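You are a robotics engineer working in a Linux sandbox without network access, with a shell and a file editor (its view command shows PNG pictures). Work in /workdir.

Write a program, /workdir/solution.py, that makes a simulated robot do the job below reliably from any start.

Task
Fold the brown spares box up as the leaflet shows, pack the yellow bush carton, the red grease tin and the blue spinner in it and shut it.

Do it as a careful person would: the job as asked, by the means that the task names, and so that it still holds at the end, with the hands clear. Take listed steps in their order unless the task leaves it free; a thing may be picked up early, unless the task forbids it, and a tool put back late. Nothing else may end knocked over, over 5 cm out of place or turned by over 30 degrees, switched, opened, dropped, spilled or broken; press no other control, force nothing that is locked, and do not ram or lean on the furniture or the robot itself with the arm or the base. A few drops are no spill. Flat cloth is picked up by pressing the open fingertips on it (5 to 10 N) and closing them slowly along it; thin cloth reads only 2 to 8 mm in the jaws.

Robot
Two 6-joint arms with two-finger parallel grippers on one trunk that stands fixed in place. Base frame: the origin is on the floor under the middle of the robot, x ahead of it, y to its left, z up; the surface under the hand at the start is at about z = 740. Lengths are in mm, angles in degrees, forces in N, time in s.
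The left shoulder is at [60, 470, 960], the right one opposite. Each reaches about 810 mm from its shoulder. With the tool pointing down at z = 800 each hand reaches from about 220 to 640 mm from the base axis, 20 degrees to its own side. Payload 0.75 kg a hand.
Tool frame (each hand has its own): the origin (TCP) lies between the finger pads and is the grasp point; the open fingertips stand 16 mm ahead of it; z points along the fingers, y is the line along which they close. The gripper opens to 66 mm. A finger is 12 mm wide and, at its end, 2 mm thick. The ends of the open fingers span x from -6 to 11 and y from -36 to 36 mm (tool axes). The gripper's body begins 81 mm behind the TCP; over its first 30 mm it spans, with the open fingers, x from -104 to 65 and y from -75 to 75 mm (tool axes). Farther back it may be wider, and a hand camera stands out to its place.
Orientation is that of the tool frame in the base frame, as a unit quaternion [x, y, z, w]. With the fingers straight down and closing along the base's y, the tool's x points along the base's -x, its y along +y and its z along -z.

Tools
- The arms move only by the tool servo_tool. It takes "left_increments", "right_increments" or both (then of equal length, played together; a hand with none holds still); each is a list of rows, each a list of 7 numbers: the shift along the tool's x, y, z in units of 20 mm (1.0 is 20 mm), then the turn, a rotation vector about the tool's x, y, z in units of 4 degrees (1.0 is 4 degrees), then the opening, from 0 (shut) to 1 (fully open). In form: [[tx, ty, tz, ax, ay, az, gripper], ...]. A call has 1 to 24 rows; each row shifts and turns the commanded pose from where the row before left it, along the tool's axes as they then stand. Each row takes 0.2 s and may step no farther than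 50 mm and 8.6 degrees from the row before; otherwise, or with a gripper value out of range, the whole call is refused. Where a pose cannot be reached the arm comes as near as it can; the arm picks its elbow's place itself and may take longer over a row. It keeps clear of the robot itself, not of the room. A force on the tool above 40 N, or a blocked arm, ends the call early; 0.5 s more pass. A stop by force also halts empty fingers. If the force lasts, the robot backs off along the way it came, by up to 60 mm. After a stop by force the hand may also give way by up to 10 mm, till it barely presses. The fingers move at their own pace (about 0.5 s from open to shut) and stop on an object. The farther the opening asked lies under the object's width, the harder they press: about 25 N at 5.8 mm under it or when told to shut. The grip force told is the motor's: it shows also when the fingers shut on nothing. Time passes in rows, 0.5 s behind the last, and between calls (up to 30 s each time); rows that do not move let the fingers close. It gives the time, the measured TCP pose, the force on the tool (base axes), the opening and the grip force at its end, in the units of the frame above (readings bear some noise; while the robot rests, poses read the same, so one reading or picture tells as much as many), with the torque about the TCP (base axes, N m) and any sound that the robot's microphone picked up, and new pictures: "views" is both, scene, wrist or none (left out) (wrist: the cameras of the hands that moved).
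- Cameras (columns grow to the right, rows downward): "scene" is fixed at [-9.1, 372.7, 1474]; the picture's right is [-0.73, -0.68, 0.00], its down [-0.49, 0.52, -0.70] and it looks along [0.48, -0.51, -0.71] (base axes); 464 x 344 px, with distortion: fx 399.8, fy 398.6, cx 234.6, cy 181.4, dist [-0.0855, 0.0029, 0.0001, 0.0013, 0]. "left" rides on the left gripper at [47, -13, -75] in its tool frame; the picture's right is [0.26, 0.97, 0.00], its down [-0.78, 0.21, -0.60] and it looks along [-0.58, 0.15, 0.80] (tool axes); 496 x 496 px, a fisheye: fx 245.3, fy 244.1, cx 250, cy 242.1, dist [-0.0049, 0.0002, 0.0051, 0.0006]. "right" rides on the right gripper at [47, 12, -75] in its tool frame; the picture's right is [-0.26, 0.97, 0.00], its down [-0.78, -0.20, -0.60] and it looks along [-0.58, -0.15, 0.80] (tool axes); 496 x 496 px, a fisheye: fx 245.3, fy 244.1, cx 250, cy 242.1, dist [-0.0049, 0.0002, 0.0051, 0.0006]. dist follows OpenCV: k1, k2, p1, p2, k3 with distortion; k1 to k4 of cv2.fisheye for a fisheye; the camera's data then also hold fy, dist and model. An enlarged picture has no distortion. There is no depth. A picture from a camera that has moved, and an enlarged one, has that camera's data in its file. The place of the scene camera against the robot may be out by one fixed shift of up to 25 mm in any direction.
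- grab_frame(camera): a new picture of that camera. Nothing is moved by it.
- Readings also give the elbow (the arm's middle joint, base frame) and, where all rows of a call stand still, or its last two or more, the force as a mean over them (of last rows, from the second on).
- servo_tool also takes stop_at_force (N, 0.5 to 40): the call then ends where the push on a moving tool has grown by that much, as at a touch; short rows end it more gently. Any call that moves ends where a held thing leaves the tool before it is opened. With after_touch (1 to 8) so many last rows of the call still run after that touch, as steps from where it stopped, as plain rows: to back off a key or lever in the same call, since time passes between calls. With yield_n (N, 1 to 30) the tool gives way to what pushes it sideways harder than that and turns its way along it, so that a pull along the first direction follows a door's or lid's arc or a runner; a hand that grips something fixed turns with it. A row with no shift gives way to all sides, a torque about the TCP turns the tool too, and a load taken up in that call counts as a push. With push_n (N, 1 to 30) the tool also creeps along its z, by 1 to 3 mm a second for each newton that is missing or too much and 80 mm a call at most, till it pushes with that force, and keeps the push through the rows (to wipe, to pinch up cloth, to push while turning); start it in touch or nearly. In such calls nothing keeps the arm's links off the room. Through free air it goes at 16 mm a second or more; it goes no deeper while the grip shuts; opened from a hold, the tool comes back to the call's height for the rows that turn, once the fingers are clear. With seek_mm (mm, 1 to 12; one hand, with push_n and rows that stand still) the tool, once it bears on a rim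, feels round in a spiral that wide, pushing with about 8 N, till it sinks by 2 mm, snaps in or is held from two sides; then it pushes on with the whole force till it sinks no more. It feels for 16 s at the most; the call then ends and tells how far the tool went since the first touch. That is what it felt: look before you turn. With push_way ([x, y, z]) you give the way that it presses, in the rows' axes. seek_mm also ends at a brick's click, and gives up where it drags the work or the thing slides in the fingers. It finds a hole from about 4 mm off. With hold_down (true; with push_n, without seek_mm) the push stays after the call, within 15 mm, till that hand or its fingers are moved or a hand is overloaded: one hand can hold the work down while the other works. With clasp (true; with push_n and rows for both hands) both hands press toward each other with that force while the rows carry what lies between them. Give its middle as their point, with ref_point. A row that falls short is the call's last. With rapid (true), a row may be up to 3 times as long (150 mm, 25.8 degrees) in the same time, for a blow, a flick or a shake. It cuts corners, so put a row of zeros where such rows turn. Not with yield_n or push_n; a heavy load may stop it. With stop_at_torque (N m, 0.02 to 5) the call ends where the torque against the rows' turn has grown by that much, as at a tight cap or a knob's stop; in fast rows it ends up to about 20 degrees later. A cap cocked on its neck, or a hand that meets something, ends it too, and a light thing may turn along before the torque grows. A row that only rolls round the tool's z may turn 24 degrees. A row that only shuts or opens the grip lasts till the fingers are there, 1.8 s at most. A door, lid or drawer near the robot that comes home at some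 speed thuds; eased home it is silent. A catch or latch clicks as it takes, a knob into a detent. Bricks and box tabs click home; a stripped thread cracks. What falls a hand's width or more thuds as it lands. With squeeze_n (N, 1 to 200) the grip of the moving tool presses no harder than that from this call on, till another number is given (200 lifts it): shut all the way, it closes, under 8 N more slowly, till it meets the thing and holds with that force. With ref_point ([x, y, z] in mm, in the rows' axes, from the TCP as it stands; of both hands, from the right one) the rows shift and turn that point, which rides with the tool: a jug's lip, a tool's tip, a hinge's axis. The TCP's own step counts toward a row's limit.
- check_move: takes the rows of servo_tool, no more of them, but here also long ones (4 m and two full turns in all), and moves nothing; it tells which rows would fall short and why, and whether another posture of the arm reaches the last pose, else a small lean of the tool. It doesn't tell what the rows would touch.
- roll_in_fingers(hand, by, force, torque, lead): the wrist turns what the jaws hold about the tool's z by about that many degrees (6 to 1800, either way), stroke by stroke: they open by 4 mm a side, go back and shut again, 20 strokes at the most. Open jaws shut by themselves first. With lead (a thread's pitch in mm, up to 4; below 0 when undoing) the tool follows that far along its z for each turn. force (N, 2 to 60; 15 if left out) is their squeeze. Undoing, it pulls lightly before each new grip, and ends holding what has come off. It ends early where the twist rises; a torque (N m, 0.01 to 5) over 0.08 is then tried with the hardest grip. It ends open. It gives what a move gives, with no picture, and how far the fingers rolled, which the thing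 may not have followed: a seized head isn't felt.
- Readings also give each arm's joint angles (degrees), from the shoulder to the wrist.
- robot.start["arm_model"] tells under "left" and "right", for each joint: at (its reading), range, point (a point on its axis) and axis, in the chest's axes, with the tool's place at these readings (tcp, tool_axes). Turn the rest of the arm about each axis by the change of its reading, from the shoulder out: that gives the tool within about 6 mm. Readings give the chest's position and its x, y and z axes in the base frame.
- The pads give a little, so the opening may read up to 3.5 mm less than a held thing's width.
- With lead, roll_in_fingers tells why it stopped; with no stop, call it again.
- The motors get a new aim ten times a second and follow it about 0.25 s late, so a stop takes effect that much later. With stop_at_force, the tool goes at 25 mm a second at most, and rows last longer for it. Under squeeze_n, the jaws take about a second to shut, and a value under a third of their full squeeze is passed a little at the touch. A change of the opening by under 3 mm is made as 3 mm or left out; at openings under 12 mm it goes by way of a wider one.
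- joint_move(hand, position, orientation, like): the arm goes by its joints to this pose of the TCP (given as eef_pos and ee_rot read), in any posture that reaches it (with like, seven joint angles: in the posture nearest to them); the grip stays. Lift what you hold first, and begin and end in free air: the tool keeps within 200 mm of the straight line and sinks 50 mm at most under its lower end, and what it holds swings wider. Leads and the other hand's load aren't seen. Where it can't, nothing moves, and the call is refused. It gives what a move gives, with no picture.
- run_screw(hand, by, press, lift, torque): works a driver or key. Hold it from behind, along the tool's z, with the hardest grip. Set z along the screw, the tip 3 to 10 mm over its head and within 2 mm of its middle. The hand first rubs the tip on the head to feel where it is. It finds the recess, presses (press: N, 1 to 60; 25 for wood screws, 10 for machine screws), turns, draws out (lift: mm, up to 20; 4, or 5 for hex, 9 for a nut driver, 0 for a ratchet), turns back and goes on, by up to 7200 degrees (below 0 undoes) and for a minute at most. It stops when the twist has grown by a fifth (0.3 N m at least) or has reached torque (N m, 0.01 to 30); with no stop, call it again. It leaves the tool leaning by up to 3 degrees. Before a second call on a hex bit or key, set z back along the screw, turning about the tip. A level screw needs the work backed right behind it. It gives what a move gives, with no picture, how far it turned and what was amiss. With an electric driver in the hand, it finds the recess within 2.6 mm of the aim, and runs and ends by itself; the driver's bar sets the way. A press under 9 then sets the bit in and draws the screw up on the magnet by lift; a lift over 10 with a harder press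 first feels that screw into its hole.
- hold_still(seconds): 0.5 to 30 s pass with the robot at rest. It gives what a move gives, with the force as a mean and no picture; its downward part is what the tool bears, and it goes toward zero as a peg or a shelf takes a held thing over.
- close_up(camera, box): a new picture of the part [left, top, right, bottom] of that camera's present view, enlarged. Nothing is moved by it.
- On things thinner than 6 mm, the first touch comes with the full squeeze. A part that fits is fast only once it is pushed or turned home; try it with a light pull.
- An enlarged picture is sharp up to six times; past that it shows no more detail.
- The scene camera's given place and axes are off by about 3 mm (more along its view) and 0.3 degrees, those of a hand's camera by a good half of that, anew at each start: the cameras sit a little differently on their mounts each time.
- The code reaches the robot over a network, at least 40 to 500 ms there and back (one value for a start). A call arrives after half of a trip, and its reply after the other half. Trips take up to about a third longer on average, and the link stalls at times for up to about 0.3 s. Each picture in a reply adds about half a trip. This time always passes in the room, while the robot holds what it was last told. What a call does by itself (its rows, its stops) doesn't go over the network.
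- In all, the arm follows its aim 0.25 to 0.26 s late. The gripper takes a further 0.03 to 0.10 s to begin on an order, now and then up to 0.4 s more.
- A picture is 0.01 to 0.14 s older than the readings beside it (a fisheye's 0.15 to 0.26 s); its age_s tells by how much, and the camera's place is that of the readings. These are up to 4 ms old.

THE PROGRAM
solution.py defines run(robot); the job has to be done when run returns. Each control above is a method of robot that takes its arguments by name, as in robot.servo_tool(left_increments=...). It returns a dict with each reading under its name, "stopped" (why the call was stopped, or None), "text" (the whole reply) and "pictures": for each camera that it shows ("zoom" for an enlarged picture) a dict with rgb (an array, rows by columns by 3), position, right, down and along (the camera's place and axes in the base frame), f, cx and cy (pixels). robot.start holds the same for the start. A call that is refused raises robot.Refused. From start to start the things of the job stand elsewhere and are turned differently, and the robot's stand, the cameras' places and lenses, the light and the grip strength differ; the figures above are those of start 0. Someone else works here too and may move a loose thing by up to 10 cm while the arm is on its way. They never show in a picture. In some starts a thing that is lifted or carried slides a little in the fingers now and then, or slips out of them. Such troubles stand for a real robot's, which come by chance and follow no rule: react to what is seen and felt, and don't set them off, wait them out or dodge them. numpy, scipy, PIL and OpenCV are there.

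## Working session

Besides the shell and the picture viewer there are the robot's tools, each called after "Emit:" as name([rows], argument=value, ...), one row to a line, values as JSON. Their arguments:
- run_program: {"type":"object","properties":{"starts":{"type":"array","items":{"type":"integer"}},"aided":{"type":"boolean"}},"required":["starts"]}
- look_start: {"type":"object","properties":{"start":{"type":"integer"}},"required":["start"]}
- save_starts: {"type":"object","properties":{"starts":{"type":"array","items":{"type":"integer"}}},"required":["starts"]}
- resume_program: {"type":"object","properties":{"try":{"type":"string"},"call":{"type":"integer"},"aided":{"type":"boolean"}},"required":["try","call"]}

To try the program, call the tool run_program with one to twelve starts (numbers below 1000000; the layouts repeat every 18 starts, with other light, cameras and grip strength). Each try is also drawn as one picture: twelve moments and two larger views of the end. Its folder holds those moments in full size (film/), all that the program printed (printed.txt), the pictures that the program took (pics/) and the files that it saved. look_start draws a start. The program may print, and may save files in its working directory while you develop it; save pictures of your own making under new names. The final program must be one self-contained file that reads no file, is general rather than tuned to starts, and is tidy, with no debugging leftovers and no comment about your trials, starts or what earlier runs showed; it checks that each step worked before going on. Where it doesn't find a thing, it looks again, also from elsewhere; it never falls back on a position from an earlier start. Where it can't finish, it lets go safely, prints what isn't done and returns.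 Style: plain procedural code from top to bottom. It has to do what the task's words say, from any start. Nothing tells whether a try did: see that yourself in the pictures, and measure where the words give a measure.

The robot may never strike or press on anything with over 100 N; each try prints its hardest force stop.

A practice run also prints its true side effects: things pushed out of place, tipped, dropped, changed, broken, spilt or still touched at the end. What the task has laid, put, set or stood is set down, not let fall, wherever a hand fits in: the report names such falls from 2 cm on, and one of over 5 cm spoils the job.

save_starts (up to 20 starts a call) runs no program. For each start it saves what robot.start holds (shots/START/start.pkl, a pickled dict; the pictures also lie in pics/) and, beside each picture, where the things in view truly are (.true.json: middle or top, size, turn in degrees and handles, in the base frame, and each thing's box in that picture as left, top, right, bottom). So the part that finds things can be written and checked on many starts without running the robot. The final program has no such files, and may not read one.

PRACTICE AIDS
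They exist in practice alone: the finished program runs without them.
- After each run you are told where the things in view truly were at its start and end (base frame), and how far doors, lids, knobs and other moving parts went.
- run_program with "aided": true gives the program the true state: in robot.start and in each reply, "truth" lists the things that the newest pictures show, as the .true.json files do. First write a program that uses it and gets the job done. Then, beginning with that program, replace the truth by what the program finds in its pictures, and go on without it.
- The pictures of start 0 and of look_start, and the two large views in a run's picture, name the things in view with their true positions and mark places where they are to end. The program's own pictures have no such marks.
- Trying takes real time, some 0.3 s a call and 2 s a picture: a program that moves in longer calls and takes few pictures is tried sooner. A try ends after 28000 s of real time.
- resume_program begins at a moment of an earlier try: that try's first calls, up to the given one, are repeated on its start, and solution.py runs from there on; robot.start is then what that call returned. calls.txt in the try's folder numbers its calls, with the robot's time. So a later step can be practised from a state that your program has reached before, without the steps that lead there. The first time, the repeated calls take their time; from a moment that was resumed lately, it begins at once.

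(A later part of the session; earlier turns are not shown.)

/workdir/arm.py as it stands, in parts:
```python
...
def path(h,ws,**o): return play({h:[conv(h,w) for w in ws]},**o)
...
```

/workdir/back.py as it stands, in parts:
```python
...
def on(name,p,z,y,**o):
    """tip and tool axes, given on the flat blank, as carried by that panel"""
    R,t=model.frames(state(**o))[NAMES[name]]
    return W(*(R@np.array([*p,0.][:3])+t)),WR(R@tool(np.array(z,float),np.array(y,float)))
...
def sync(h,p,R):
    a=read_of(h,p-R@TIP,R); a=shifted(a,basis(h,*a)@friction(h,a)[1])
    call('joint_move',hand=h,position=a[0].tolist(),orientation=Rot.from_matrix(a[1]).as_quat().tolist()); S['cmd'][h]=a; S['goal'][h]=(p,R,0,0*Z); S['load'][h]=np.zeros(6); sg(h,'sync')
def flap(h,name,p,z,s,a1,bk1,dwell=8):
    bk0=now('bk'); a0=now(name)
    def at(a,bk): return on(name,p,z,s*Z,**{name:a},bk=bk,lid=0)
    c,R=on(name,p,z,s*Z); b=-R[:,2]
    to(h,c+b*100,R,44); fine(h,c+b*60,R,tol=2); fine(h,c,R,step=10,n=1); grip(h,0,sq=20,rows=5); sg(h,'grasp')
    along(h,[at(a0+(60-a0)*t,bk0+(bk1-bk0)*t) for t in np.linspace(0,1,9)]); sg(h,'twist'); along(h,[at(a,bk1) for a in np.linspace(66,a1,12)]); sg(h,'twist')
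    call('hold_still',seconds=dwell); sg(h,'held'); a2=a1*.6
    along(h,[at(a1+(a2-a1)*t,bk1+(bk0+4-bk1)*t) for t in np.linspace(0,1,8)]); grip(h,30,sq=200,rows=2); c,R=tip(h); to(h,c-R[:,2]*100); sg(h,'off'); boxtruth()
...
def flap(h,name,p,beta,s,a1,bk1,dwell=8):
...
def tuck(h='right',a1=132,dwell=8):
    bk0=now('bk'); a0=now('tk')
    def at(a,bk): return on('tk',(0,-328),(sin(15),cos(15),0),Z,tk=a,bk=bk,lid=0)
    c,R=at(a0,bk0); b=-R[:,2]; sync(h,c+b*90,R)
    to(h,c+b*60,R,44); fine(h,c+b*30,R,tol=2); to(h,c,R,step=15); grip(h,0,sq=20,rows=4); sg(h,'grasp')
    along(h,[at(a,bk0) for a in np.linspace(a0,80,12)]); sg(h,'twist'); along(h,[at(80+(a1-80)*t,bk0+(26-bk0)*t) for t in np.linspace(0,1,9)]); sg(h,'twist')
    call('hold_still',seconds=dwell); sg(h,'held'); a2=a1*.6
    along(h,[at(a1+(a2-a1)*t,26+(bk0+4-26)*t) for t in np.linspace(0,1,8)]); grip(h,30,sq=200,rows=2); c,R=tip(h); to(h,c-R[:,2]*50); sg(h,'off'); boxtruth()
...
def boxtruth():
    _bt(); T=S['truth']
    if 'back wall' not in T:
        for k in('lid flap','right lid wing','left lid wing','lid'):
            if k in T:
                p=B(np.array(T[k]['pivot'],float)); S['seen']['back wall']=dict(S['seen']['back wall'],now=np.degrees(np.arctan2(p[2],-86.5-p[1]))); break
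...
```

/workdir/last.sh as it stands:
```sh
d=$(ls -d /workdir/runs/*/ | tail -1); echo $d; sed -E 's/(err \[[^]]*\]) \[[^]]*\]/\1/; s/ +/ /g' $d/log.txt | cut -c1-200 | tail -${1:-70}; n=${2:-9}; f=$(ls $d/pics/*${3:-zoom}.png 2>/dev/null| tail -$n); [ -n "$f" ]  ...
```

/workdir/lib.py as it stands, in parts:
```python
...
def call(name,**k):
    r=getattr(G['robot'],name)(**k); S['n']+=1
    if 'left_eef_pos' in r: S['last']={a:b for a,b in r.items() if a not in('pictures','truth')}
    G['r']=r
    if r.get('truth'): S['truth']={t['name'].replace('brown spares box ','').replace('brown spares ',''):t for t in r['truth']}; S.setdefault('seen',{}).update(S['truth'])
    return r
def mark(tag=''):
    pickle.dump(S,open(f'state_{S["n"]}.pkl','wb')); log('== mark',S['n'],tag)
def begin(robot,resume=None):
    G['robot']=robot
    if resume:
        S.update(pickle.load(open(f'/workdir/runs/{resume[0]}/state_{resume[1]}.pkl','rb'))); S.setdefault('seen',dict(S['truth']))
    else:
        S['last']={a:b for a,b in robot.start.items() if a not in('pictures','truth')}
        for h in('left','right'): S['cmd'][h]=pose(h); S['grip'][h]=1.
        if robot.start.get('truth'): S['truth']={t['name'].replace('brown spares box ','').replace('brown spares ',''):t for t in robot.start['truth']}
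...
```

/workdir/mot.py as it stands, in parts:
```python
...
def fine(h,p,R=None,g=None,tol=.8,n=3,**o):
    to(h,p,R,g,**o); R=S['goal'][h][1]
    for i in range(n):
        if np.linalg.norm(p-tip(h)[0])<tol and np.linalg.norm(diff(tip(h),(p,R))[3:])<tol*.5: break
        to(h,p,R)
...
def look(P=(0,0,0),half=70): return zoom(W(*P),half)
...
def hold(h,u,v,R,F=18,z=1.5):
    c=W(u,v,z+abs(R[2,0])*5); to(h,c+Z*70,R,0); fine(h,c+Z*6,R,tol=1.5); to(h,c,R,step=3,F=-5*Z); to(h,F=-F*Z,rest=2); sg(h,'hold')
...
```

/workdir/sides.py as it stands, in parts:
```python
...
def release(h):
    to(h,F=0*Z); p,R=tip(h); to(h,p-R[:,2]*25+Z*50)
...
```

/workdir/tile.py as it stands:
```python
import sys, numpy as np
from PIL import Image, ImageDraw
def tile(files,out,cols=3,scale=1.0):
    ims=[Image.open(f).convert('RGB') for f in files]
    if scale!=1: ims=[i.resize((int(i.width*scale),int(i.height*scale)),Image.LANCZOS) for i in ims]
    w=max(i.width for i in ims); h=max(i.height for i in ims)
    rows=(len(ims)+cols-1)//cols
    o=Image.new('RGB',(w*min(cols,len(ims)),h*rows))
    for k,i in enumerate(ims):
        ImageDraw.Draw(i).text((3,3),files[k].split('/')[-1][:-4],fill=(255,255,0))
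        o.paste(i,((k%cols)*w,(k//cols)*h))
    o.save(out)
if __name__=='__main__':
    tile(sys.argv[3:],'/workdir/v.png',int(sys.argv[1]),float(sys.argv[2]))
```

Emit:
run_program(starts=[5,8,12,16], aided=true)

```text
start 5: the program ran to its end; ended at 232 s after 126 calls; force stops 0; side effects: none; picture: runs/080_start5/film.png
truly, at the start (base frame, mm): brown spares box middle [398.0, -147.0, 749.0], turned 179.0 degrees; yellow bush carton middle [379.0, 84.0, 758.0], turned 4.0 degrees; brown spares box inside top [398.0, -149.0, 751.0], turned 179.0 degrees; red grease tin middle [523.0, 62.0, 758.0], turned -131.0 degrees; blue spinner middle [372.0, 201.0, 757.0], turned 38.0 degrees; brown spares box inner wall middle [401.0, 22.0, 749.0], turned to 0.0 degrees (shut 90.0, open 0.0); brown spares box wall top middle [401.0, -6.0, 749.0], turned to 0.0 degrees (shut 90.0, open 0.0); brown spares box right front ear middle [293.0, -33.0, 749.0], turned to -0.0 degrees (shut 90.0, open 0.0); brown spares box front wall middle [400.0, -35.0, 749.0], turned to -0.0 degrees (shut 90.0, open 0.0); brown spares box right side middle [291.0, -145.0, 749.0], turned to -0.0 degrees (shut 90.0, open 0.0); black work board middle [397.0, -194.0, 744.0], turned -91.0 degrees; brown spares box right back ear middle [288.0, -257.0, 749.0], turned to 0.0 degrees (shut 90.0, open 0.0); brown spares box back wall middle [395.0, -260.0, 749.0], turned to -0.0 degrees (shut 90.0, open 0.0); brown spares box left front ear middle [507.0, -37.0, 749.0], turned to -0.0 degrees (shut 90.0, open 0.0); brown spares box left side middle [505.0, -150.0, 749.0], turned to -0.0 degrees (shut 90.0, open 0.0); purple plug middle [493.0, 291.0, 746.0], turned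 90.0 degrees
truly, at the end (base frame, mm): brown spares box middle [390.0, -7.0, 749.0], turned 179.0 degrees; yellow bush carton middle [299.0, 450.0, 750.0], turned -90.0 degrees; brown spares box inside top [390.0, -9.0, 751.0], turned 179.0 degrees; red grease tin middle [299.0, 369.0, 750.0], turned -133.0 degrees; blue spinner middle [299.0, 286.0, 750.0], turned 52.0 degrees; brown spares box front wall middle [392.0, 105.0, 750.0], turned to 0.0 degrees (shut 90.0, open 0.0); brown spares box left front ear middle [499.0, 104.0, 750.0], turned to 0.0 degrees (shut 90.0, open 0.0); brown spares box wall top middle [393.0, 134.0, 750.0], turned to 0.0 degrees (shut 90.0, open 0.0); brown spares box left side middle [497.0, -9.0, 750.0], turned to 0.0 degrees (shut 90.0, open 0.0); brown spares box inner wall middle [393.0, 163.0, 750.0], turned to -0.0 degrees (shut 90.0, open 0.0); brown spares box right front ear middle [304.0, 107.0, 775.0], turned to -9.7 degrees (shut 90.0, open 0.0); brown spares box right side middle [307.0, -5.0, 775.0], turned to 86.0 degrees (shut 90.0, open 0.0); brown spares box back wall middle [388.0, -119.0, 750.0], turned to 0.0 degrees (shut 90.0, open 0.0); brown spares box right back ear middle [300.0, -117.0, 775.0], turned to -9.7 degrees (shut 90.0, open 0.0); black work board middle [397.0, -194.0, 744.0], turned -91.0 degrees; brown spares box lid middle [386.0, -226.0, 750.0], turned to -0.0 degrees (shut 90.0, open 0.0)
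truly, parts that move: brown spares box inner wall turns from 90 (shut) to 0 (open) degrees: 0 at the start, 0 to 0 on the way, -0 at the end; brown spares box wall top turns from 90 (shut) to 0 (open) degrees: 0 at the start, 0 to 0 on the way, 0 at the end; brown spares box right front ear turns from 90 (shut) to 0 (open) degrees: -0 at the start, -23.1 to -0 on the way, -9.7 at the end; brown spares box front wall turns from 90 (shut) to 0 (open) degrees: -0 at the start, -0 to -0 on the way, 0 at the end; brown spares box right side turns from 90 (shut) to 0 (open) degrees: -0 at the start, -0 to 144.5 on the way, 86 at the end; brown spares box right back ear turns from 90 (shut) to 0 (open) degrees: 0 at the start, -23.1 to 0 on the way, -9.7 at the end; brown spares box back wall turns from 90 (shut) to 0 (open) degrees: -0 at the start, -0 to -0 on the way, 0 at the end; brown spares box left front ear turns from 90 (shut) to 0 (open) degrees: -0 at the start, -0 to -0 on the way, 0 at the end

start 8: the program ran to its end; ended at 282 s after 147 calls; force stops 0; side effects: none; picture: runs/080_start8/film.png
truly, at the start (base frame, mm): brown spares box middle [432.0, -125.0, 749.0], turned -177.0 degrees; yellow bush carton middle [617.0, 204.0, 758.0], turned -54.0 degrees; brown spares box inside top [432.0, -126.0, 751.0], turned -177.0 degrees; red grease tin middle [352.0, 255.0, 755.0], turned -31.0 degrees; blue spinner middle [336.0, 170.0, 758.0], turned -18.0 degrees; brown spares box right side middle [325.0, -131.0, 749.0], turned to -0.0 degrees (shut 90.0, open 0.0); brown spares box right front ear middle [319.0, -18.0, 749.0], turned to -0.0 degrees (shut 90.0, open 0.0); purple plug middle [543.0, 341.0, 746.0], turned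 90.0 degrees; brown spares box front wall middle [426.0, -12.0, 749.0], turned to -0.0 degrees (shut 90.0, open 0.0); red plug middle [543.0, 383.0, 746.0], turned 90.0 degrees; brown spares box wall top middle [424.0, 16.0, 749.0], turned to 0.0 degrees (shut 90.0, open 0.0); white plug middle [543.0, 425.0, 746.0], turned 90.0 degrees; brown spares box inner wall middle [423.0, 45.0, 749.0], turned to 0.0 degrees (shut 90.0, open 0.0); black work board middle [455.0, -150.0, 744.0], turned -91.0 degrees; brown spares box right back ear middle [332.0, -242.0, 749.0], turned to 0.0 degrees (shut 90.0, open 0.0); brown spares box back wall middle [439.0, -237.0, 749.0], turned to -0.0 degrees (shut 90.0, open 0.0)
truly, at the end (base frame, mm): brown spares box middle [390.0, 1.0, 749.0], turned -180.0 degrees; yellow bush carton middle [329.0, 449.0, 750.0], turned -90.0 degrees; brown spares box inside top [390.0, -1.0, 751.0], turned -180.0 degrees; blue spinner middle [332.0, 289.0, 750.0], turned -15.0 degrees; brown spares box front wall middle [389.0, 113.0, 750.0], turned to 0.0 degrees (shut 90.0, open 0.0); brown spares box left front ear middle [496.0, 114.0, 750.0], turned to 0.0 degrees (shut 90.0, open 0.0); brown spares box wall top middle [389.0, 142.0, 750.0], turned to 0.0 degrees (shut 90.0, open 0.0); brown spares box left side middle [497.0, 2.0, 750.0], turned to 0.0 degrees (shut 90.0, open 0.0); brown spares box inner wall middle [389.0, 171.0, 750.0], turned to 0.0 degrees (shut 90.0, open 0.0); brown spares box right front ear middle [304.0, 113.0, 775.0], turned to -1.7 degrees (shut 90.0, open 0.0); brown spares box right side middle [306.0, 0.0, 775.0], turned to 84.5 degrees (shut 90.0, open 0.0); brown spares box right back ear middle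 [306.0, -111.0, 775.0], turned to -1.4 degrees (shut 90.0, open 0.0); brown spares box back wall middle [390.0, -111.0, 750.0], turned to 0.0 degrees (shut 90.0, open 0.0); brown spares box lid middle [391.0, -218.0, 750.0], turned to -0.0 degrees (shut 90.0, open 0.0); black work board middle [455.0, -150.0, 744.0], turned -91.0 degrees; brown spares box left back ear middle [497.0, -110.0, 750.0], turned to 0.0 degrees (shut 90.0, open 0.0)
truly, parts that move: brown spares box right side turns from 90 (shut) to 0 (open) degrees: -0 at the start, -0 to 141.8 on the way, 84.5 at the end; brown spares box right front ear turns from 90 (shut) to 0 (open) degrees: -0 at the start, -15.1 to -0 on the way, -1.7 at the end; brown spares box front wall turns from 90 (shut) to 0 (open) degrees: -0 at the start, -0 to -0 on the way, 0 at the end; brown spares box wall top turns from 90 (shut) to 0 (open) degrees: 0 at the start, 0 to 0 on the way, 0 at the end; brown spares box inner wall turns from 90 (shut) to 0 (open) degrees: 0 at the start, 0 to 0 on the way, 0 at the end; brown spares box right back ear turns from 90 (shut) to 0 (open) degrees: 0 at the start, -15 to 0 on the way, -1.4 at the end; brown spares box back wall turns from 90 (shut) to 0 (open) degrees: -0 at the start, -0 to -0 on the way, 0 at the end; brown spares box left side turns from 90 (shut) to 0 (open) degrees: -0 at the start, -0 to -0 on the way, 0 at the end

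start 12: the program ran to its end; ended at 246 s after 116 calls; force stops 0; side effects: none; picture: runs/080_start12/film.png
truly, at the start (base frame, mm): brown spares box middle [365.0, -147.0, 749.0], turned 179.0 degrees; yellow bush carton middle [513.0, 110.0, 758.0], turned 100.0 degrees; brown spares box inside top [365.0, -149.0, 751.0], turned 179.0 degrees; red grease tin middle [408.0, 173.0, 758.0], turned -112.0 degrees; blue spinner middle [311.0, 127.0, 758.0], turned -105.0 degrees; brown spares box right side middle [257.0, -146.0, 749.0], turned to -0.0 degrees (shut 90.0, open 0.0); brown spares box front wall middle [366.0, -35.0, 749.0], turned to -0.0 degrees (shut 90.0, open 0.0); black work board middle [364.0, -194.0, 744.0], turned -91.0 degrees; brown spares box right front ear middle [259.0, -33.0, 749.0], turned to -0.0 degrees (shut 90.0, open 0.0); brown spares box wall top middle [366.0, -6.0, 749.0], turned to -0.0 degrees (shut 90.0, open 0.0); brown spares box inner wall middle [366.0, 23.0, 749.0], turned to 0.0 degrees (shut 90.0, open 0.0); brown spares box back wall middle [364.0, -259.0, 749.0], turned to -0.0 degrees (shut 90.0, open 0.0); brown spares box left side middle [472.0, -148.0, 749.0], turned to -0.0 degrees (shut 90.0, open 0.0); brown spares box right back ear middle [257.0, -258.0, 749.0], turned to 0.0 degrees (shut 90.0, open 0.0); brown spares box left front ear middle [473.0, -35.0, 749.0], turned to -0.0 degrees (shut 90.0, open 0.0); brown spares box left back ear middle [471.0, -260.0, 749.0], turned to 0.0 degrees (shut 90.0, open 0.0)
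truly, at the end (base frame, mm): brown spares box middle [388.0, -5.0, 749.0], turned -178.0 degrees; yellow bush carton middle [304.0, 450.0, 750.0], turned 89.0 degrees; brown spares box inside top [388.0, -6.0, 751.0], turned -178.0 degrees; red grease tin middle [302.0, 372.0, 750.0], turned -113.0 degrees; blue spinner middle [303.0, 291.0, 750.0], turned -105.0 degrees; brown spares box front wall middle [383.0, 108.0, 750.0], turned to 0.0 degrees (shut 90.0, open 0.0); brown spares box left front ear middle [490.0, 112.0, 750.0], turned to 0.0 degrees (shut 90.0, open 0.0); brown spares box wall top middle [382.0, 136.0, 750.0], turned to -0.0 degrees (shut 90.0, open 0.0); brown spares box left side middle [495.0, -1.0, 750.0], turned to 0.0 degrees (shut 90.0, open 0.0); brown spares box inner wall middle [381.0, 165.0, 750.0], turned to -0.0 degrees (shut 90.0, open 0.0); brown spares box right front ear middle [295.0, 104.0, 775.0], turned to -11.0 degrees (shut 90.0, open 0.0); brown spares box right side middle [305.0, -8.0, 775.0], turned to 86.5 degrees (shut 90.0, open 0.0); brown spares box back wall middle [392.0, -117.0, 750.0], turned to 0.0 degrees (shut 90.0, open 0.0); brown spares box right back ear middle [303.0, -119.0, 775.0], turned to -11.0 degrees (shut 90.0, open 0.0); brown spares box lid middle [396.0, -224.0, 750.0], turned to -0.0 degrees (shut 90.0, open 0.0); black work board middle [364.0, -193.0, 744.0], turned -91.0 degrees
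truly, parts that move: brown spares box right side turns from 90 (shut) to 0 (open) degrees: -0 at the start, -0 to 145.2 on the way, 86.5 at the end; brown spares box front wall turns from 90 (shut) to 0 (open) degrees: -0 at the start, -0 to -0 on the way, 0 at the end; brown spares box right front ear turns from 90 (shut) to 0 (open) degrees: -0 at the start, -25.2 to -0 on the way, -11 at the end; brown spares box wall top turns from 90 (shut) to 0 (open) degrees: -0 at the start, -0 to -0 on the way, -0 at the end; brown spares box inner wall turns from 90 (shut) to 0 (open) degrees: 0 at the start, 0 to 0 on the way, -0 at the end; brown spares box back wall turns from 90 (shut) to 0 (open) degrees: -0 at the start, -0 to -0 on the way, 0 at the end; brown spares box left side turns from 90 (shut) to 0 (open) degrees: -0 at the start, -0 to -0 on the way, 0 at the end; brown spares box right back ear turns from 90 (shut) to 0 (open) degrees: 0 at the start, -25.1 to 0 on the way, -11 at the end

start 16: the program ran to its end; ended at 293 s after 136 calls; force stops 0; side effects: none; picture: runs/080_start16/film.png
truly, at the start (base frame, mm): brown spares box middle [401.0, -91.0, 749.0], turned -179.0 degrees; yellow bush carton middle [538.0, 190.0, 758.0], turned 15.0 degrees; brown spares box inside top [401.0, -93.0, 751.0], turned -179.0 degrees; red grease tin middle [350.0, 255.0, 757.0], turned 146.0 degrees; blue spinner middle [407.0, 146.0, 758.0], turned 151.0 degrees; brown spares box right side middle [294.0, -94.0, 749.0], turned to -0.0 degrees (shut 90.0, open 0.0); brown spares box right front ear middle [291.0, 18.0, 749.0], turned to -0.0 degrees (shut 90.0, open 0.0); brown spares box right back ear middle [297.0,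 -206.0, 749.0], turned to 0.0 degrees (shut 90.0, open 0.0); black work board middle [402.0, -138.0, 744.0], turned -89.0 degrees; brown spares box front wall middle [398.0, 21.0, 749.0], turned to -0.0 degrees (shut 90.0, open 0.0); brown spares box back wall middle [404.0, -204.0, 749.0], turned to -0.0 degrees (shut 90.0, open 0.0); brown spares box inner wall middle [397.0, 78.0, 749.0], turned to 0.0 degrees (shut 90.0, open 0.0); purple plug middle [493.0, 341.0, 746.0], turned 90.0 degrees; brown spares box wall top middle [398.0, 50.0, 749.0], turned to 0.0 degrees (shut 90.0, open 0.0); red plug middle [493.0, 383.0, 746.0], turned 90.0 degrees; brown spares box left side middle [508.0, -89.0, 749.0], turned to -0.0 degrees (shut 90.0, open 0.0)
truly, at the end (base frame, mm): brown spares box middle [393.0, 1.0, 749.0], turned 180.0 degrees; yellow bush carton middle [301.0, 455.0, 750.0], turned -90.0 degrees; brown spares box inside top [393.0, -1.0, 751.0], turned 180.0 degrees; red grease tin middle [348.0, 259.0, 756.0], turned 148.0 degrees; blue spinner middle [300.0, 299.0, 750.0], turned 151.0 degrees; brown spares box front wall middle [394.0, 113.0, 750.0], turned to 0.0 degrees (shut 90.0, open 0.0); brown spares box left front ear middle [501.0, 113.0, 750.0], turned to 0.0 degrees (shut 90.0, open 0.0); brown spares box wall top middle [394.0, 142.0, 750.0], turned to -0.0 degrees (shut 90.0, open 0.0); brown spares box left side middle [501.0, 0.0, 750.0], turned to 0.0 degrees (shut 90.0, open 0.0); brown spares box inner wall middle [394.0, 171.0, 750.0], turned to -0.0 degrees (shut 90.0, open 0.0); brown spares box right front ear middle [301.0, 111.0, 775.0], turned to -24.2 degrees (shut 90.0, open 0.0); brown spares box right side middle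 [312.0, 1.0, 775.0], turned to 90.2 degrees (shut 90.0, open 0.0); brown spares box back wall middle [393.0, -111.0, 750.0], turned to 0.0 degrees (shut 90.0, open 0.0); black work board middle [402.0, -138.0, 744.0], turned -89.0 degrees; brown spares box right back ear middle [300.0, -108.0, 775.0], turned to -24.1 degrees (shut 90.0, open 0.0); brown spares box lid middle [392.0, -218.0, 750.0], turned to -0.0 degrees (shut 90.0, open 0.0)
truly, parts that move: brown spares box right side turns from 90 (shut) to 0 (open) degrees: -0 at the start, -0 to 151.3 on the way, 90.2 at the end; brown spares box right front ear turns from 90 (shut) to 0 (open) degrees: -0 at the start, -46.9 to -0 on the way, -24.2 at the end; brown spares box right back ear turns from 90 (shut) to 0 (open) degrees: 0 at the start, -46.8 to 0 on the way, -24.1 at the end; brown spares box front wall turns from 90 (shut) to 0 (open) degrees: -0 at the start, -0 to -0 on the way, 0 at the end; brown spares box back wall turns from 90 (shut) to 0 (open) degrees: -0 at the start, -0 to -0 on the way, 0 at the end; brown spares box inner wall turns from 90 (shut) to 0 (open) degrees: 0 at the start, 0 to 0 on the way, -0 at the end; brown spares box wall top turns from 90 (shut) to 0 (open) degrees: 0 at the start, 0 to 0 on the way, -0 at the end; brown spares box left side turns from 90 (shut) to 0 (open) degrees: -0 at the start, -0 to -0 on the way, 0 at the end
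```

```bash
cd /workdir; for d in $(ls -d runs/*/ | tail -4); do echo $d; sed -E 's/(err \[[^]]*\]) \[[^]]*\]/\1/; s/ +/ /g' $d/log.txt | grep -E "rms|EXC|held|rest| off |bad|>>" | cut -c1-170; done
```

```text
runs/080_start12/
right [-0.1 -0.9 1.2 1.8 -3.9 -2.8 -0.1 1.5 -1.7 1. -0.9 -0.4 -5.6 -1.5 -1.4] rms 0.5245866468086586
left [ 0.9 0.4 -0.1 -1.2 2.5 1.2 -0.8 -0.2 -0.1 -0.7 -0.8 0.2 3.1 -0.3 1.2] rms 0.4365506912830472
95 off r [-98.2 -45.1 78.1] err [-1.3 0.7 0.2] F [ 5. 9. -4.] g 65.9 0.2 | box[-0. 1. 0.] y2 t0 sN=12
103 off r [-72.7 -45. 91.5] err [-3.8 0. 1.6] F [-0. 0. -8.] g 59.9 0.1 | box[-0. 0. 0.] y2 t0 sN=59
112 held r [-19.5 -43.3 25.2] err [-0.1 1.7 0.4] F [-10. -10. 10.] g 61.0 2.7 | box[1. 0. 0.] y2 t0 eNB=-25 eNF=-25 sN=145
113 off r [-70.5 -43.6 83.4] err [-1.3 1.4 0.8] F [-0. 1. -7.] g 59.9 0.1 | box[1. 0. 0.] y2 t0 eNB=-11 eNF=-11 sN=86
rest 86.5
runs/080_start16/
right [-1.4 0.1 -0.3 2.7 2.1 1.8 -0.4 -1.1 -3. 0.1 -0.5 0.3 3. -1.5 -0.2] rms 0.44498933579531125
left [ 0.8 -0.5 0.3 -2.7 -0.5 2.3 0.2 1.4 -0.5 -0.4 -0.1 0.3 -0.9 1.3 0. ] rms 0.23031746123420271
 >> 39 stopped in row 7 (left hand): the held thing left the tool; the commanded pose is now the measured one
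92 off r [-98.5 -48.7 71.1] err [ 0.5 -1.2 -0.4] F [ 7. 12. -5.] g 66.0 0.1 | box[-0. -1. 0.] y-1 t0 sN=4
109 off r [-95.3 -46.7 75.7] err [ 0.7 0.7 -0.7] F [ 6. 12. -4.] g 65.7 0.1 | box[-0. -0. 0.] y0 t0 sN=18
117 off r [-69.4 -44.6 87.8] err [-1.3 0.4 1.3] F [ 1. 2. -8.] g 59.4 0.0 | box[ 1. -0. 0.] y0 t0 sN=60
123 held r [-18.8 -44.1 26.7] err [0.6 0.9 1.9] F [1. 3. 1.] g 60.1 2.3 | box[0. 1. 0.] y0 t0 eNB=-13 eNF=-13 sN=140
124 off r [-67.9 -43.8 82.3] err [ 1.2 1.2 -0.4] F [ 2. 2. -6.] g 59.4 0.0 | box[0. 1. 0.] y0 t0 eNB=-4 eNF=-4 sN=83
rest 83.0
132 held r [-14. -45.2 20.6] err [ 2.3 -0.2 0.6] F [-2. -3. 13.] g 59.7 0.3 | box[-0. 0. 0.] y0 t0 eNB=-47 eNF=-47 sN=151
133 off r [-68.8 -45.1 81.2] err [ 0.4 -0.1 -1.5] F [ 0. 1. -6.] g 59.4 0.0 | box[-0. 0. 0.] y0 t0 eNB=-24 eNF=-24 sN=90
rest 90.2
runs/080_start5/
right [ 0.5 -0.1 0.3 -1.3 -1.1 1.9 -1.4 -1. 0. -0.3 -0.5 0.3 -0.6 1.6 0.6] rms 0.4345069674758879
left [ 0.3 -1.1 1.3 -2.3 -3. -0.6 3.1 1.8 -1.4 -0.6 -1.7 -0.1 -2.3 0.2 -1.5] rms 0.7963412810744719
90 off r [-102.6 -48.4 66. ] err [-1.4 -1.3 0.8] F [ 0. 0. -7.] g 65.8 0.0 | box[0. 0. 0.] y-1 t0 sN=1
107 off r [-97.7 -46.9 81.1] err [-0.5 0.3 2.7] F [ 8. 12. -4.] g 66.0 0.0 | box[-1. 0. 0.] y-1 t0 sN=11
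113 off r [-70.7 -44.3 93.4] err [-1.5 0.7 2.4] F [-0. -0. -8.] g 60.3 0.0 | box[1. 0. 0.] y-1 t0 sN=58
122 held r [-19.6 -43.7 25.9] err [-0.2 1.3 1. ] F [-11. -11. 10.] g 61.1 2.5 | box[0. 0. 0.] y-1 t0 eNB=-23 eNF=-23 sN=144
123 off r [-68.4 -45.3 84.9] err [ 0.8 -0.3 2.3] F [ 0. -1. -8.] g 60.3 0.0 | box[0. 0. 0.] y-1 t0 eNB=-10 eNF=-10 sN=86
rest 86.0
runs/080_start8/
right [-0.8 -0.1 0.2 2.4 -0.7 3.3 1.5 1. -1.2 -0.4 -0.5 0.5 -1.1 -0.7 0.1] rms 0.24443188749927305
left [-0. -0.1 -0.2 -0.8 -0.2 -1.7 -1.2 -1.2 -2.2 1. -1.7 -0.3 -0.5 0.7 -0.3] rms 0.23932664282374752
115 off r [-97.9 -46.5 75.2] err [-0.1 0.3 1. ] F [ 8. 13. -3.] g 65.5 0.0 | box[ 1. -0. 0.] y0 t0 sN=8
131 off r [-94.3 -48.1 79.4] err [-0.1 -0.7 1.3] F [ 9. 13. -3.] g 65.9 0.0 | box[0. 0. 0.] y0 t0 sN=21
136 off r [-69.1 -44.9 87.3] err [-1. 0.1 0.8] F [-0. -0. -8.] g 60.1 0.1 | box[0. 0. 0.] y0 t0 sN=58
143 held r [-19. -44.5 26.3] err [0.4 0.5 1.5] F [-9. -9. 9.] g 60.5 1.3 | box[1. 0. 0.] y0 t0 eNB=-15 eNF=-15 sN=142
144 off r [-69.5 -45.1 83.2] err [-0.4 -0.1 0.5] F [ 1. 2. -6.] g 60.1 0.1 | box[1. 0. 0.] y0 t0 eNB=-1 eNF=-2 sN=84
rest 84.5
```

```bash
cd /workdir && cat >> back.py <<'EOF'
def flatten(h,name,s,g1=3,dwell=10):
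    bk=now('bk')
    def at(p,top,g): return (*on('lid',(*p,top-g/2),Y,s*Z,bk=bk,lid=0),g)
    if name=='tk': ws=[at((0,v),t,g) for v,t,g in((-375,33,50),(-322,33,50),(-300,35,50),(-286,32,40),(-272,24,28),(-262,15,17))]; end=(0,-256)
    else: su=1 if name=='wF' else -1; ws=[at((su*u,v),t,g) for u,v,t,g in((120,-355,34,50),(116,-256,34,50),(98,-256,35,50),(84,-256,33,44),(73,-256,26,32),(64,-256,15,17))]; end=(su*58,-256)
    sync(h,ws[0][0]-ws[0][1][:,2]*20,ws[0][1]); to(h,*ws[0]); fine(h,*ws[1],tol=2); sg(h,'beside')
    for w in ws[2:]: to(h,*w,step=6); sg(h,'push')
    to(h,*at(end,g1-1.5,g1),step=3,rest=3,squeeze_n=20); sg(h,'pinch'); call('hold_still',seconds=dwell); sg(h,'held')
    to(h,*at(end,54,62),step=6,squeeze_n=200); to(h,*at((end[0],-375),54,62)); sg(h,'off'); boxtruth()
EOF
cat > solution.py <<'EOF'
import sys; sys.path.insert(0,'/workdir')
from back import *
import back
@guarded
def run(robot):
    begin(robot,('075_start11',367)); G['strict']=0; boxtruth(); h='right'
    release('left'); hold('left',0,-45,WR(rot(X,-28)@DOWN),30); boxtruth(); mark()
    flatten(h,'wF',1); look((0,-200,100)); mark()
    flap(h,'wN',(-110,-266),22,1,130,60); mark(); flatten(h,'wN',1); look((0,-200,100)); mark()
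    tuck(); mark(); flatten(h,'tk',1); look((0,-200,100)); mark()
EOF
```

```text
(no output)
```

Emit:
resume_program(try="075_start11", call=367, aided=true)

```text
start 11: the program ran to its end; ended at 1055 s after 74 calls; force stops 0; side effects: spares box is still touched; picture: runs/081_start11/film.png
truly, at the start (base frame, mm): brown spares box middle [402.0, -103.0, 749.0], turned -180.0 degrees; yellow bush carton middle [435.0, 186.0, 758.0], turned -17.0 degrees; brown spares box inside top [402.0, -105.0, 751.0], turned -180.0 degrees; red grease tin middle [329.0, 254.0, 755.0], turned -84.0 degrees; blue spinner middle [360.0, 171.0, 758.0], turned -111.0 degrees; brown spares box right side middle [295.0, -103.0, 749.0], turned to -0.0 degrees (shut 90.0, open 0.0); black work board middle [402.0, -150.0, 744.0], turned -90.0 degrees; brown spares box right front ear middle [295.0, 9.0, 749.0], turned to -0.0 degrees (shut 90.0, open 0.0); brown spares box front wall middle [402.0, 9.0, 749.0], turned to -0.0 degrees (shut 90.0, open 0.0); brown spares box right back ear middle [295.0, -215.0, 749.0], turned to 0.0 degrees (shut 90.0, open 0.0); brown spares box back wall middle [402.0, -216.0, 749.0], turned to -0.0 degrees (shut 90.0, open 0.0); brown spares box wall top middle [402.0, 38.0, 749.0], turned to 0.0 degrees (shut 90.0, open 0.0); brown spares box left side middle [509.0, -103.0, 749.0], turned to -0.0 degrees (shut 90.0, open 0.0); brown spares box inner wall middle [402.0, 66.0, 749.0], turned to 0.0 degrees (shut 90.0, open 0.0); brown spares box left front ear middle [509.0, 9.0, 749.0], turned to -0.0 degrees (shut 90.0, open 0.0); purple plug middle [493.0, 341.0, 746.0], turned 90.0 degrees
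truly, at the end (base frame, mm): brown spares box middle [398.0, 3.0, 749.0], turned -177.0 degrees; yellow bush carton middle [296.0, 444.0, 750.0], turned -90.0 degrees; brown spares box inside top [398.0, 1.0, 751.0], turned -177.0 degrees; red grease tin middle [297.0, 372.0, 750.0], turned -80.0 degrees; blue spinner middle [298.0, 288.0, 750.0], turned -109.0 degrees; brown spares box left back ear middle [455.0, -78.0, 774.0], turned to 89.0 degrees (shut 90.0, open 0.0); brown spares box back wall middle [404.0, -105.0, 764.0], turned to 35.1 degrees (shut 90.0, open 0.0); brown spares box right back ear middle [349.0, -84.0, 775.0], turned to 87.5 degrees (shut 90.0, open 0.0); brown spares box left side middle [479.0, 7.0, 775.0], turned to 91.4 degrees (shut 90.0, open 0.0); brown spares box right side middle [317.0, -2.0, 775.0], turned to 89.5 degrees (shut 90.0, open 0.0); black work board middle [402.0, -149.0, 744.0], turned -90.0 degrees; brown spares box inner wall middle [394.0, 82.0, 776.0], turned to 99.1 degrees (shut 90.0, open 0.0); brown spares box front wall middle [394.0, 89.0, 775.0], turned to 89.5 degrees (shut 90.0, open 0.0); brown spares box wall top middle [394.0, 86.0, 801.0], turned to 80.0 degrees (shut 90.0, open 0.0); brown spares box right front ear middle [342.0, 83.0, 775.0], turned to 89.6 degrees (shut 90.0, open 0.0); brown spares box lid middle [409.0, -206.0, 764.0], turned to -45.4 degrees (shut 90.0, open 0.0)
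truly, parts that move: brown spares box right side turns from 90 (shut) to 0 (open) degrees: -0 at the start, -0 to 89.6 on the way, 89.5 at the end; brown spares box right front ear turns from 90 (shut) to 0 (open) degrees: -0 at the start, -0 to 89.6 on the way, 89.6 at the end; brown spares box front wall turns from 90 (shut) to 0 (open) degrees: -0 at the start, -0 to 89.5 on the way, 89.5 at the end; brown spares box right back ear turns from 90 (shut) to 0 (open) degrees: 0 at the start, 0 to 90.1 on the way, 87.5 at the end; brown spares box back wall turns from 90 (shut) to 0 (open) degrees: -0 at the start, -0 to 90.5 on the way, 35.1 at the end; brown spares box wall top turns from 90 (shut) to 0 (open) degrees: 0 at the start, 0 to 80 on the way, 80 at the end; brown spares box left side turns from 90 (shut) to 0 (open) degrees: -0 at the start, -0 to 91.5 on the way, 91.4 at the end; brown spares box inner wall turns from 90 (shut) to 0 (open) degrees: 0 at the start, 0 to 99.1 on the way, 99.1 at the end
```

```bash
cd /workdir && ./last.sh 70 | sed -E 's/ (fw|in|eFB|eNB|eNF|eFF|top)=[0-9]+//g'
```

```text
/workdir/runs/081_start11/
376 hold l [ 1.6 -46.1 2.7] err [0.2 0.2 0.2] F [-9. 10. 28.] g 0.0 20.8 | box[-0. -0. 0.] y2 t0 bk=38 sF=92 tk=1 sN=90
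== mark 376 
377 sync r [ 120.8 -308.3 193.1] err [ 0.8 -1.7 6.5] F [ 2. -1. 3.] g 29.9 0.1 | box[-0. -0. 0.] y2 t0 bk=38 sF=92 tk=1 sN=90
380 beside r [ 116.7 -213.4 111.7] err [ 0.7 0.1 -0.8] F [-11. -2. 2.] g 49.9 0.1 | box[-0. -0. 0.] y2 t0 bk=38 wF=76 sF=92 tk=1 sN=90
381 push r [ 98. -213.1 112.4] err [-0. -0.2 -1. ] F [13. 2. -5.] g 49.9 0.0 | box[-0. -0. 0.] y2 t0 bk=38 wF=76 sF=92 tk=1 sN=90
382 push r [ 86. -214.3 113.6] err [ 2. -2. -0.5] F [14. 2. -7.] g 43.9 0.1 | box[-0. -0. 0.] y2 t0 bk=38 wF=92 sF=92 tk=1 sN=90
383 push r [ 80.3 -215.9 114.6] err [ 7.3 -3. 1.2] F [18. 3. -6.] g 32.5 1.0 | box[-0. -1. 0.] y1 t0 bk=37 wF=97 sF=92 tk=1 sN=90
384 push r [ 72.9 -219.5 115.3] err [ 8.9 -4.4 4.7] F [18. 2. -6.] g 17.6 2.0 | box[-2. -3. 0.] y0 t0 bk=40 wF=104 sF=92 tk=1 sN=90
385 pinch r [ 66.9 -226.8 109.7] err [ 8.9 -7.6 4.2] F [19. 1. -5.] g 6.0 9.3 | box[-3. -4. 0.] y-2 t0 bk=41 wF=117 sF=92 lid=-3 tk=1 sN=90
386 held r [ 64.4 -227.5 109.4] err [ 6.4 -8.3 3.9] F [12. -2. -4.] g 5.8 7.5 | box[-3. -4. 0.] y-2 t0 bk=41 wF=117 sF=92 lid=-3 tk=1 sN=90
388 off r [ 57.8 -299.1 199.2] err [-0.2 -1.1 1.6] F [ 0. 0. -6.] g 62.3 0.1 | box[-4. -5. 0.] y-2 t0 bk=38 wF=76 sF=92 tk=1 sN=90
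== mark 389 
390 sync r [-110.1 -322.4 184. ] err [-0.1 -0.2 -0.8] F [ 7. -2. -1.] g 62.3 0.1 | box[ 1. -0. 0.] y-2 t0 bk=38 sF=92 tk=1 sN=90
395 astride r [-110.5 -229.6 109.8] err [-0.5 -1.8 -0.9] F [-6. -4. 3.] g 44.3 0.0 | box[ 1. -0. 0.] y-2 t0 bk=38 sF=92 tk=1 sN=90
399 grasp r [-109.5 -178.1 155.3] err [ 0.5 -1.8 -0.2] F [ 4. 5. -0.] g 1.9 26.5 | box[ 1. -0. 0.] y-2 t0 bk=58 sF=91 lid=2 tk=1 sN=90
400 twist r [ -94.6 -152.8 169.2] err [-0.8 -0.9 -0.4] F [-5. -7. -2.] g 2.0 26.2 | box[ 1. -0. 0.] y-2 t0 bk=59 sF=91 lid=2 tk=1 wN=58 sN=90
401 twist r [ -57.3 -154.6 168.5] err [-0.6 0.1 0.6] F [-9. -7. -1.] g 2.0 26.3 | box[ 1. -0. 0.] y-2 t0 bk=59 sF=91 lid=2 tk=1 wN=128 sN=90
402 held r [ -56.4 -154.4 168.2] err [0.2 0.3 0.3] F [-5. -4. 1.] g 1.9 25.8 | box[ 1. -0. 0.] y-2 t0 bk=59 sF=91 lid=2 tk=1 wN=129 sN=90
405 off r [ -93.4 -235.3 238.8] err [-1.4 -0.7 -0.1] F [ 0. 1. -6.] g 29.9 0.1 | box[ 1. -0. 0.] y-2 t0 bk=39 sF=91 tk=1 wN=76 sN=90
== mark 405 
406 sync r [-119. -306.5 187.7] err [ 1. -0.5 0.3] F [5. 0. 1.] g 29.9 0.1 | box[-0. -0. 0.] y-2 t0 bk=39 sF=91 tk=1 sN=90
408 beside r [-116.6 -212.8 113.2] err [-0.6 0.3 0.2] F [-6. -5. 4.] g 49.9 0.1 | box[-0. -0. 0.] y-2 t0 bk=39 sF=91 tk=1 wN=76 sN=90
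409 push r [ -99.1 -212.4 113.8] err [-1.1 0.1 0. ] F [-8. -2. 4.] g 50.0 0.0 | box[-0. -0. 0.] y-2 t0 bk=39 sF=91 tk=1 wN=81 sN=90
410 push r [ -87.1 -211.7 113.9] err [-3.1 0.2 -0.7] F [-10. -2. 2.] g 44.0 0.2 | box[ 1. -0. 0.] y-2 t0 bk=38 sF=91 tk=1 wN=99 sN=90
411 push r [ -83.3 -212. 111.6] err [-10.3 0.5 -2.2] F [-17. -7. 5.] g 32.1 0.4 | box[ 1. -0. 0.] y-2 t0 bk=36 sF=91 tk=1 wN=107 sN=90
412 push r [ -77.6 -215.5 106.5] err [-13.6 -0.8 -4.6] F [-25. -14. 10.] g 18.3 4.0 | box[2. 2. 0.] y-1 t0 bk=40 sF=91 lid=-4 wN=120 sN=90
413 pinch r [ -71.7 -218.8 101.2] err [-13.7 -0.1 -4.8] F [-24. -12. 9.] g 5.1 9.4 | box[3. 3. 0.] y0 t0 bk=45 sF=91 lid=-11 tk=2 wN=144 sN=90
414 held r [ -64.6 -218.9 102.5] err [-6.6 -0.1 -3.5] F [-14. -6. 5.] g 4.8 8.3 | box[5. 4. 0.] y2 t0 bk=45 sF=91 lid=-11 tk=1 wN=143 sN=90
416 off r [ -58.1 -297.3 199.2] err [-0.1 0. 0.9] F [ 0. 2. -7.] g 62.5 0.1 | box[5. 4. 0.] y2 t0 bk=38 sF=91 lid=-1 tk=1 sN=90
== mark 417 
418 sync r [ -28.2 -342. 205.8] err [-4.9 0.2 -0.2] F [-8. 1. 0.] g 62.5 0.1 | box[-0. 0. 0.] y2 t0 bk=38 sF=91 lid=-1 tk=1 sN=90
422 grasp r [ 0.3 -275.7 149.4] err [ 0.3 -0.3 -1.1] F [-6. -1. 1.] g 1.9 25.9 | box[-0. 0. 0.] y2 t0 bk=39 sF=91 tk=2 sN=90
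423 twist r [ -0.3 -241.9 157.3] err [-0.3 -0.2 0.3] F [-7. -9. 0.] g 2.0 26.2 | box[-0. 0. 0.] y2 t0 bk=37 wF=76 sF=91 lid=2 tk=78 wN=86 sN=90
 !! hands 4 low 69 platform-x 340
424 twist r [ -0.8 -254.8 103.3] err [-0.8 -0.5 -0.9] F [-6. -9. 3.] g 2.0 25.9 | box[-0. 0. 0.] y2 t0 bk=26 wF=76 sF=91 tk=131 wN=86 sN=90
425 held r [ -0.3 -254.3 103.6] err [-0.3 -0. -0.5] F [-5. -7. 3.] g 1.9 26.5 | box[-0. 0. 0.] y2 t0 bk=26 wF=76 sF=91 tk=131 wN=86 sN=90
 !! hands 4 low 69 platform-x 340
428 off r [ -15.3 -204.5 205.2] err [-2. 1.3 -2.9] F [ 0. -0. -6.] g 29.9 0.1 | box[-0. 0. 0.] y2 t0 bk=38 sF=91 tk=78 wN=86 sN=90
== mark 428 
429 sync r [ -0. -323.5 194.8] err [-0. -0.5 -3.5] F [11. -1. -1.] g 29.9 0.0 | box[-0. 0. 0.] y2 t0 bk=34 sF=91 lid=-1 tk=76 sN=90
432 beside r [ -0.5 -266.1 152.7] err [-0.5 -0.3 -0.2] F [-9. -2. 2.] g 49.9 0.0 | box[-0. 0. 0.] y2 t0 bk=34 sF=91 lid=-1 tk=76 sN=90
433 push r [ -0.3 -249.3 139.6] err [-0.3 -2. -1.1] F [-6. -2. 3.] g 49.9 0.0 | box[-0. 0. 0.] y2 t0 bk=35 wF=76 sF=91 lid=-1 tk=76 wN=86 sN=90
434 push r [ 4. -251.6 132.5] err [ 4. -16.5 -1.1] F [-11. -15. 10.] g 40.5 1.5 | box[-0. 0. 0.] y2 t0 bk=39 wF=76 sF=91 lid=-7 tk=76 wN=86 sN=90
435 push r [ 7. -236.4 123.5] err [ 7. -11. 0.2] F [-7. -7. 4.] g 38.1 24.5 | box[-0. 1. 0.] y3 t0 bk=77 wF=76 sF=91 lid=-56 tk=86 wN=86 sN=90
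436 push r [ 6.7 -229.6 114.1] err [ 6.7 -9.8 -0.2] F [-5. -6. 5.] g 38.1 24.7 | box[-0. 1. 0.] y3 t0 bk=89 wF=76 sF=91 lid=-72 tk=90 wN=86 sN=90
437 pinch r [ 6.5 -231. 104. ] err [ 6.5 -11.9 -1.5] F [-2. -6. 5.] g 38.0 24.8 | box[-0. 1. 0.] y3 t0 bk=90 wF=76 sF=91 lid=-77 tk=93 wN=86 sN=90
438 held r [ 6.2 -231. 103. ] err [ 6.2 -11.9 -2.5] F [-2. -7. 5.] g 38.0 24.9 | box[-0. 2. 0.] y3 t0 bk=90 wF=76 sF=91 lid=-77 tk=94 wN=86 sN=90
440 off r [ -1.2 -297.3 196.9] err [-1.2 0.6 -0.7] F [ 0. 1. -6.] g 62.1 0.0 | box[-0. 2. 0.] y3 t0 bk=35 sF=91 lid=-45 tk=78 sN=90
== mark 441 
```

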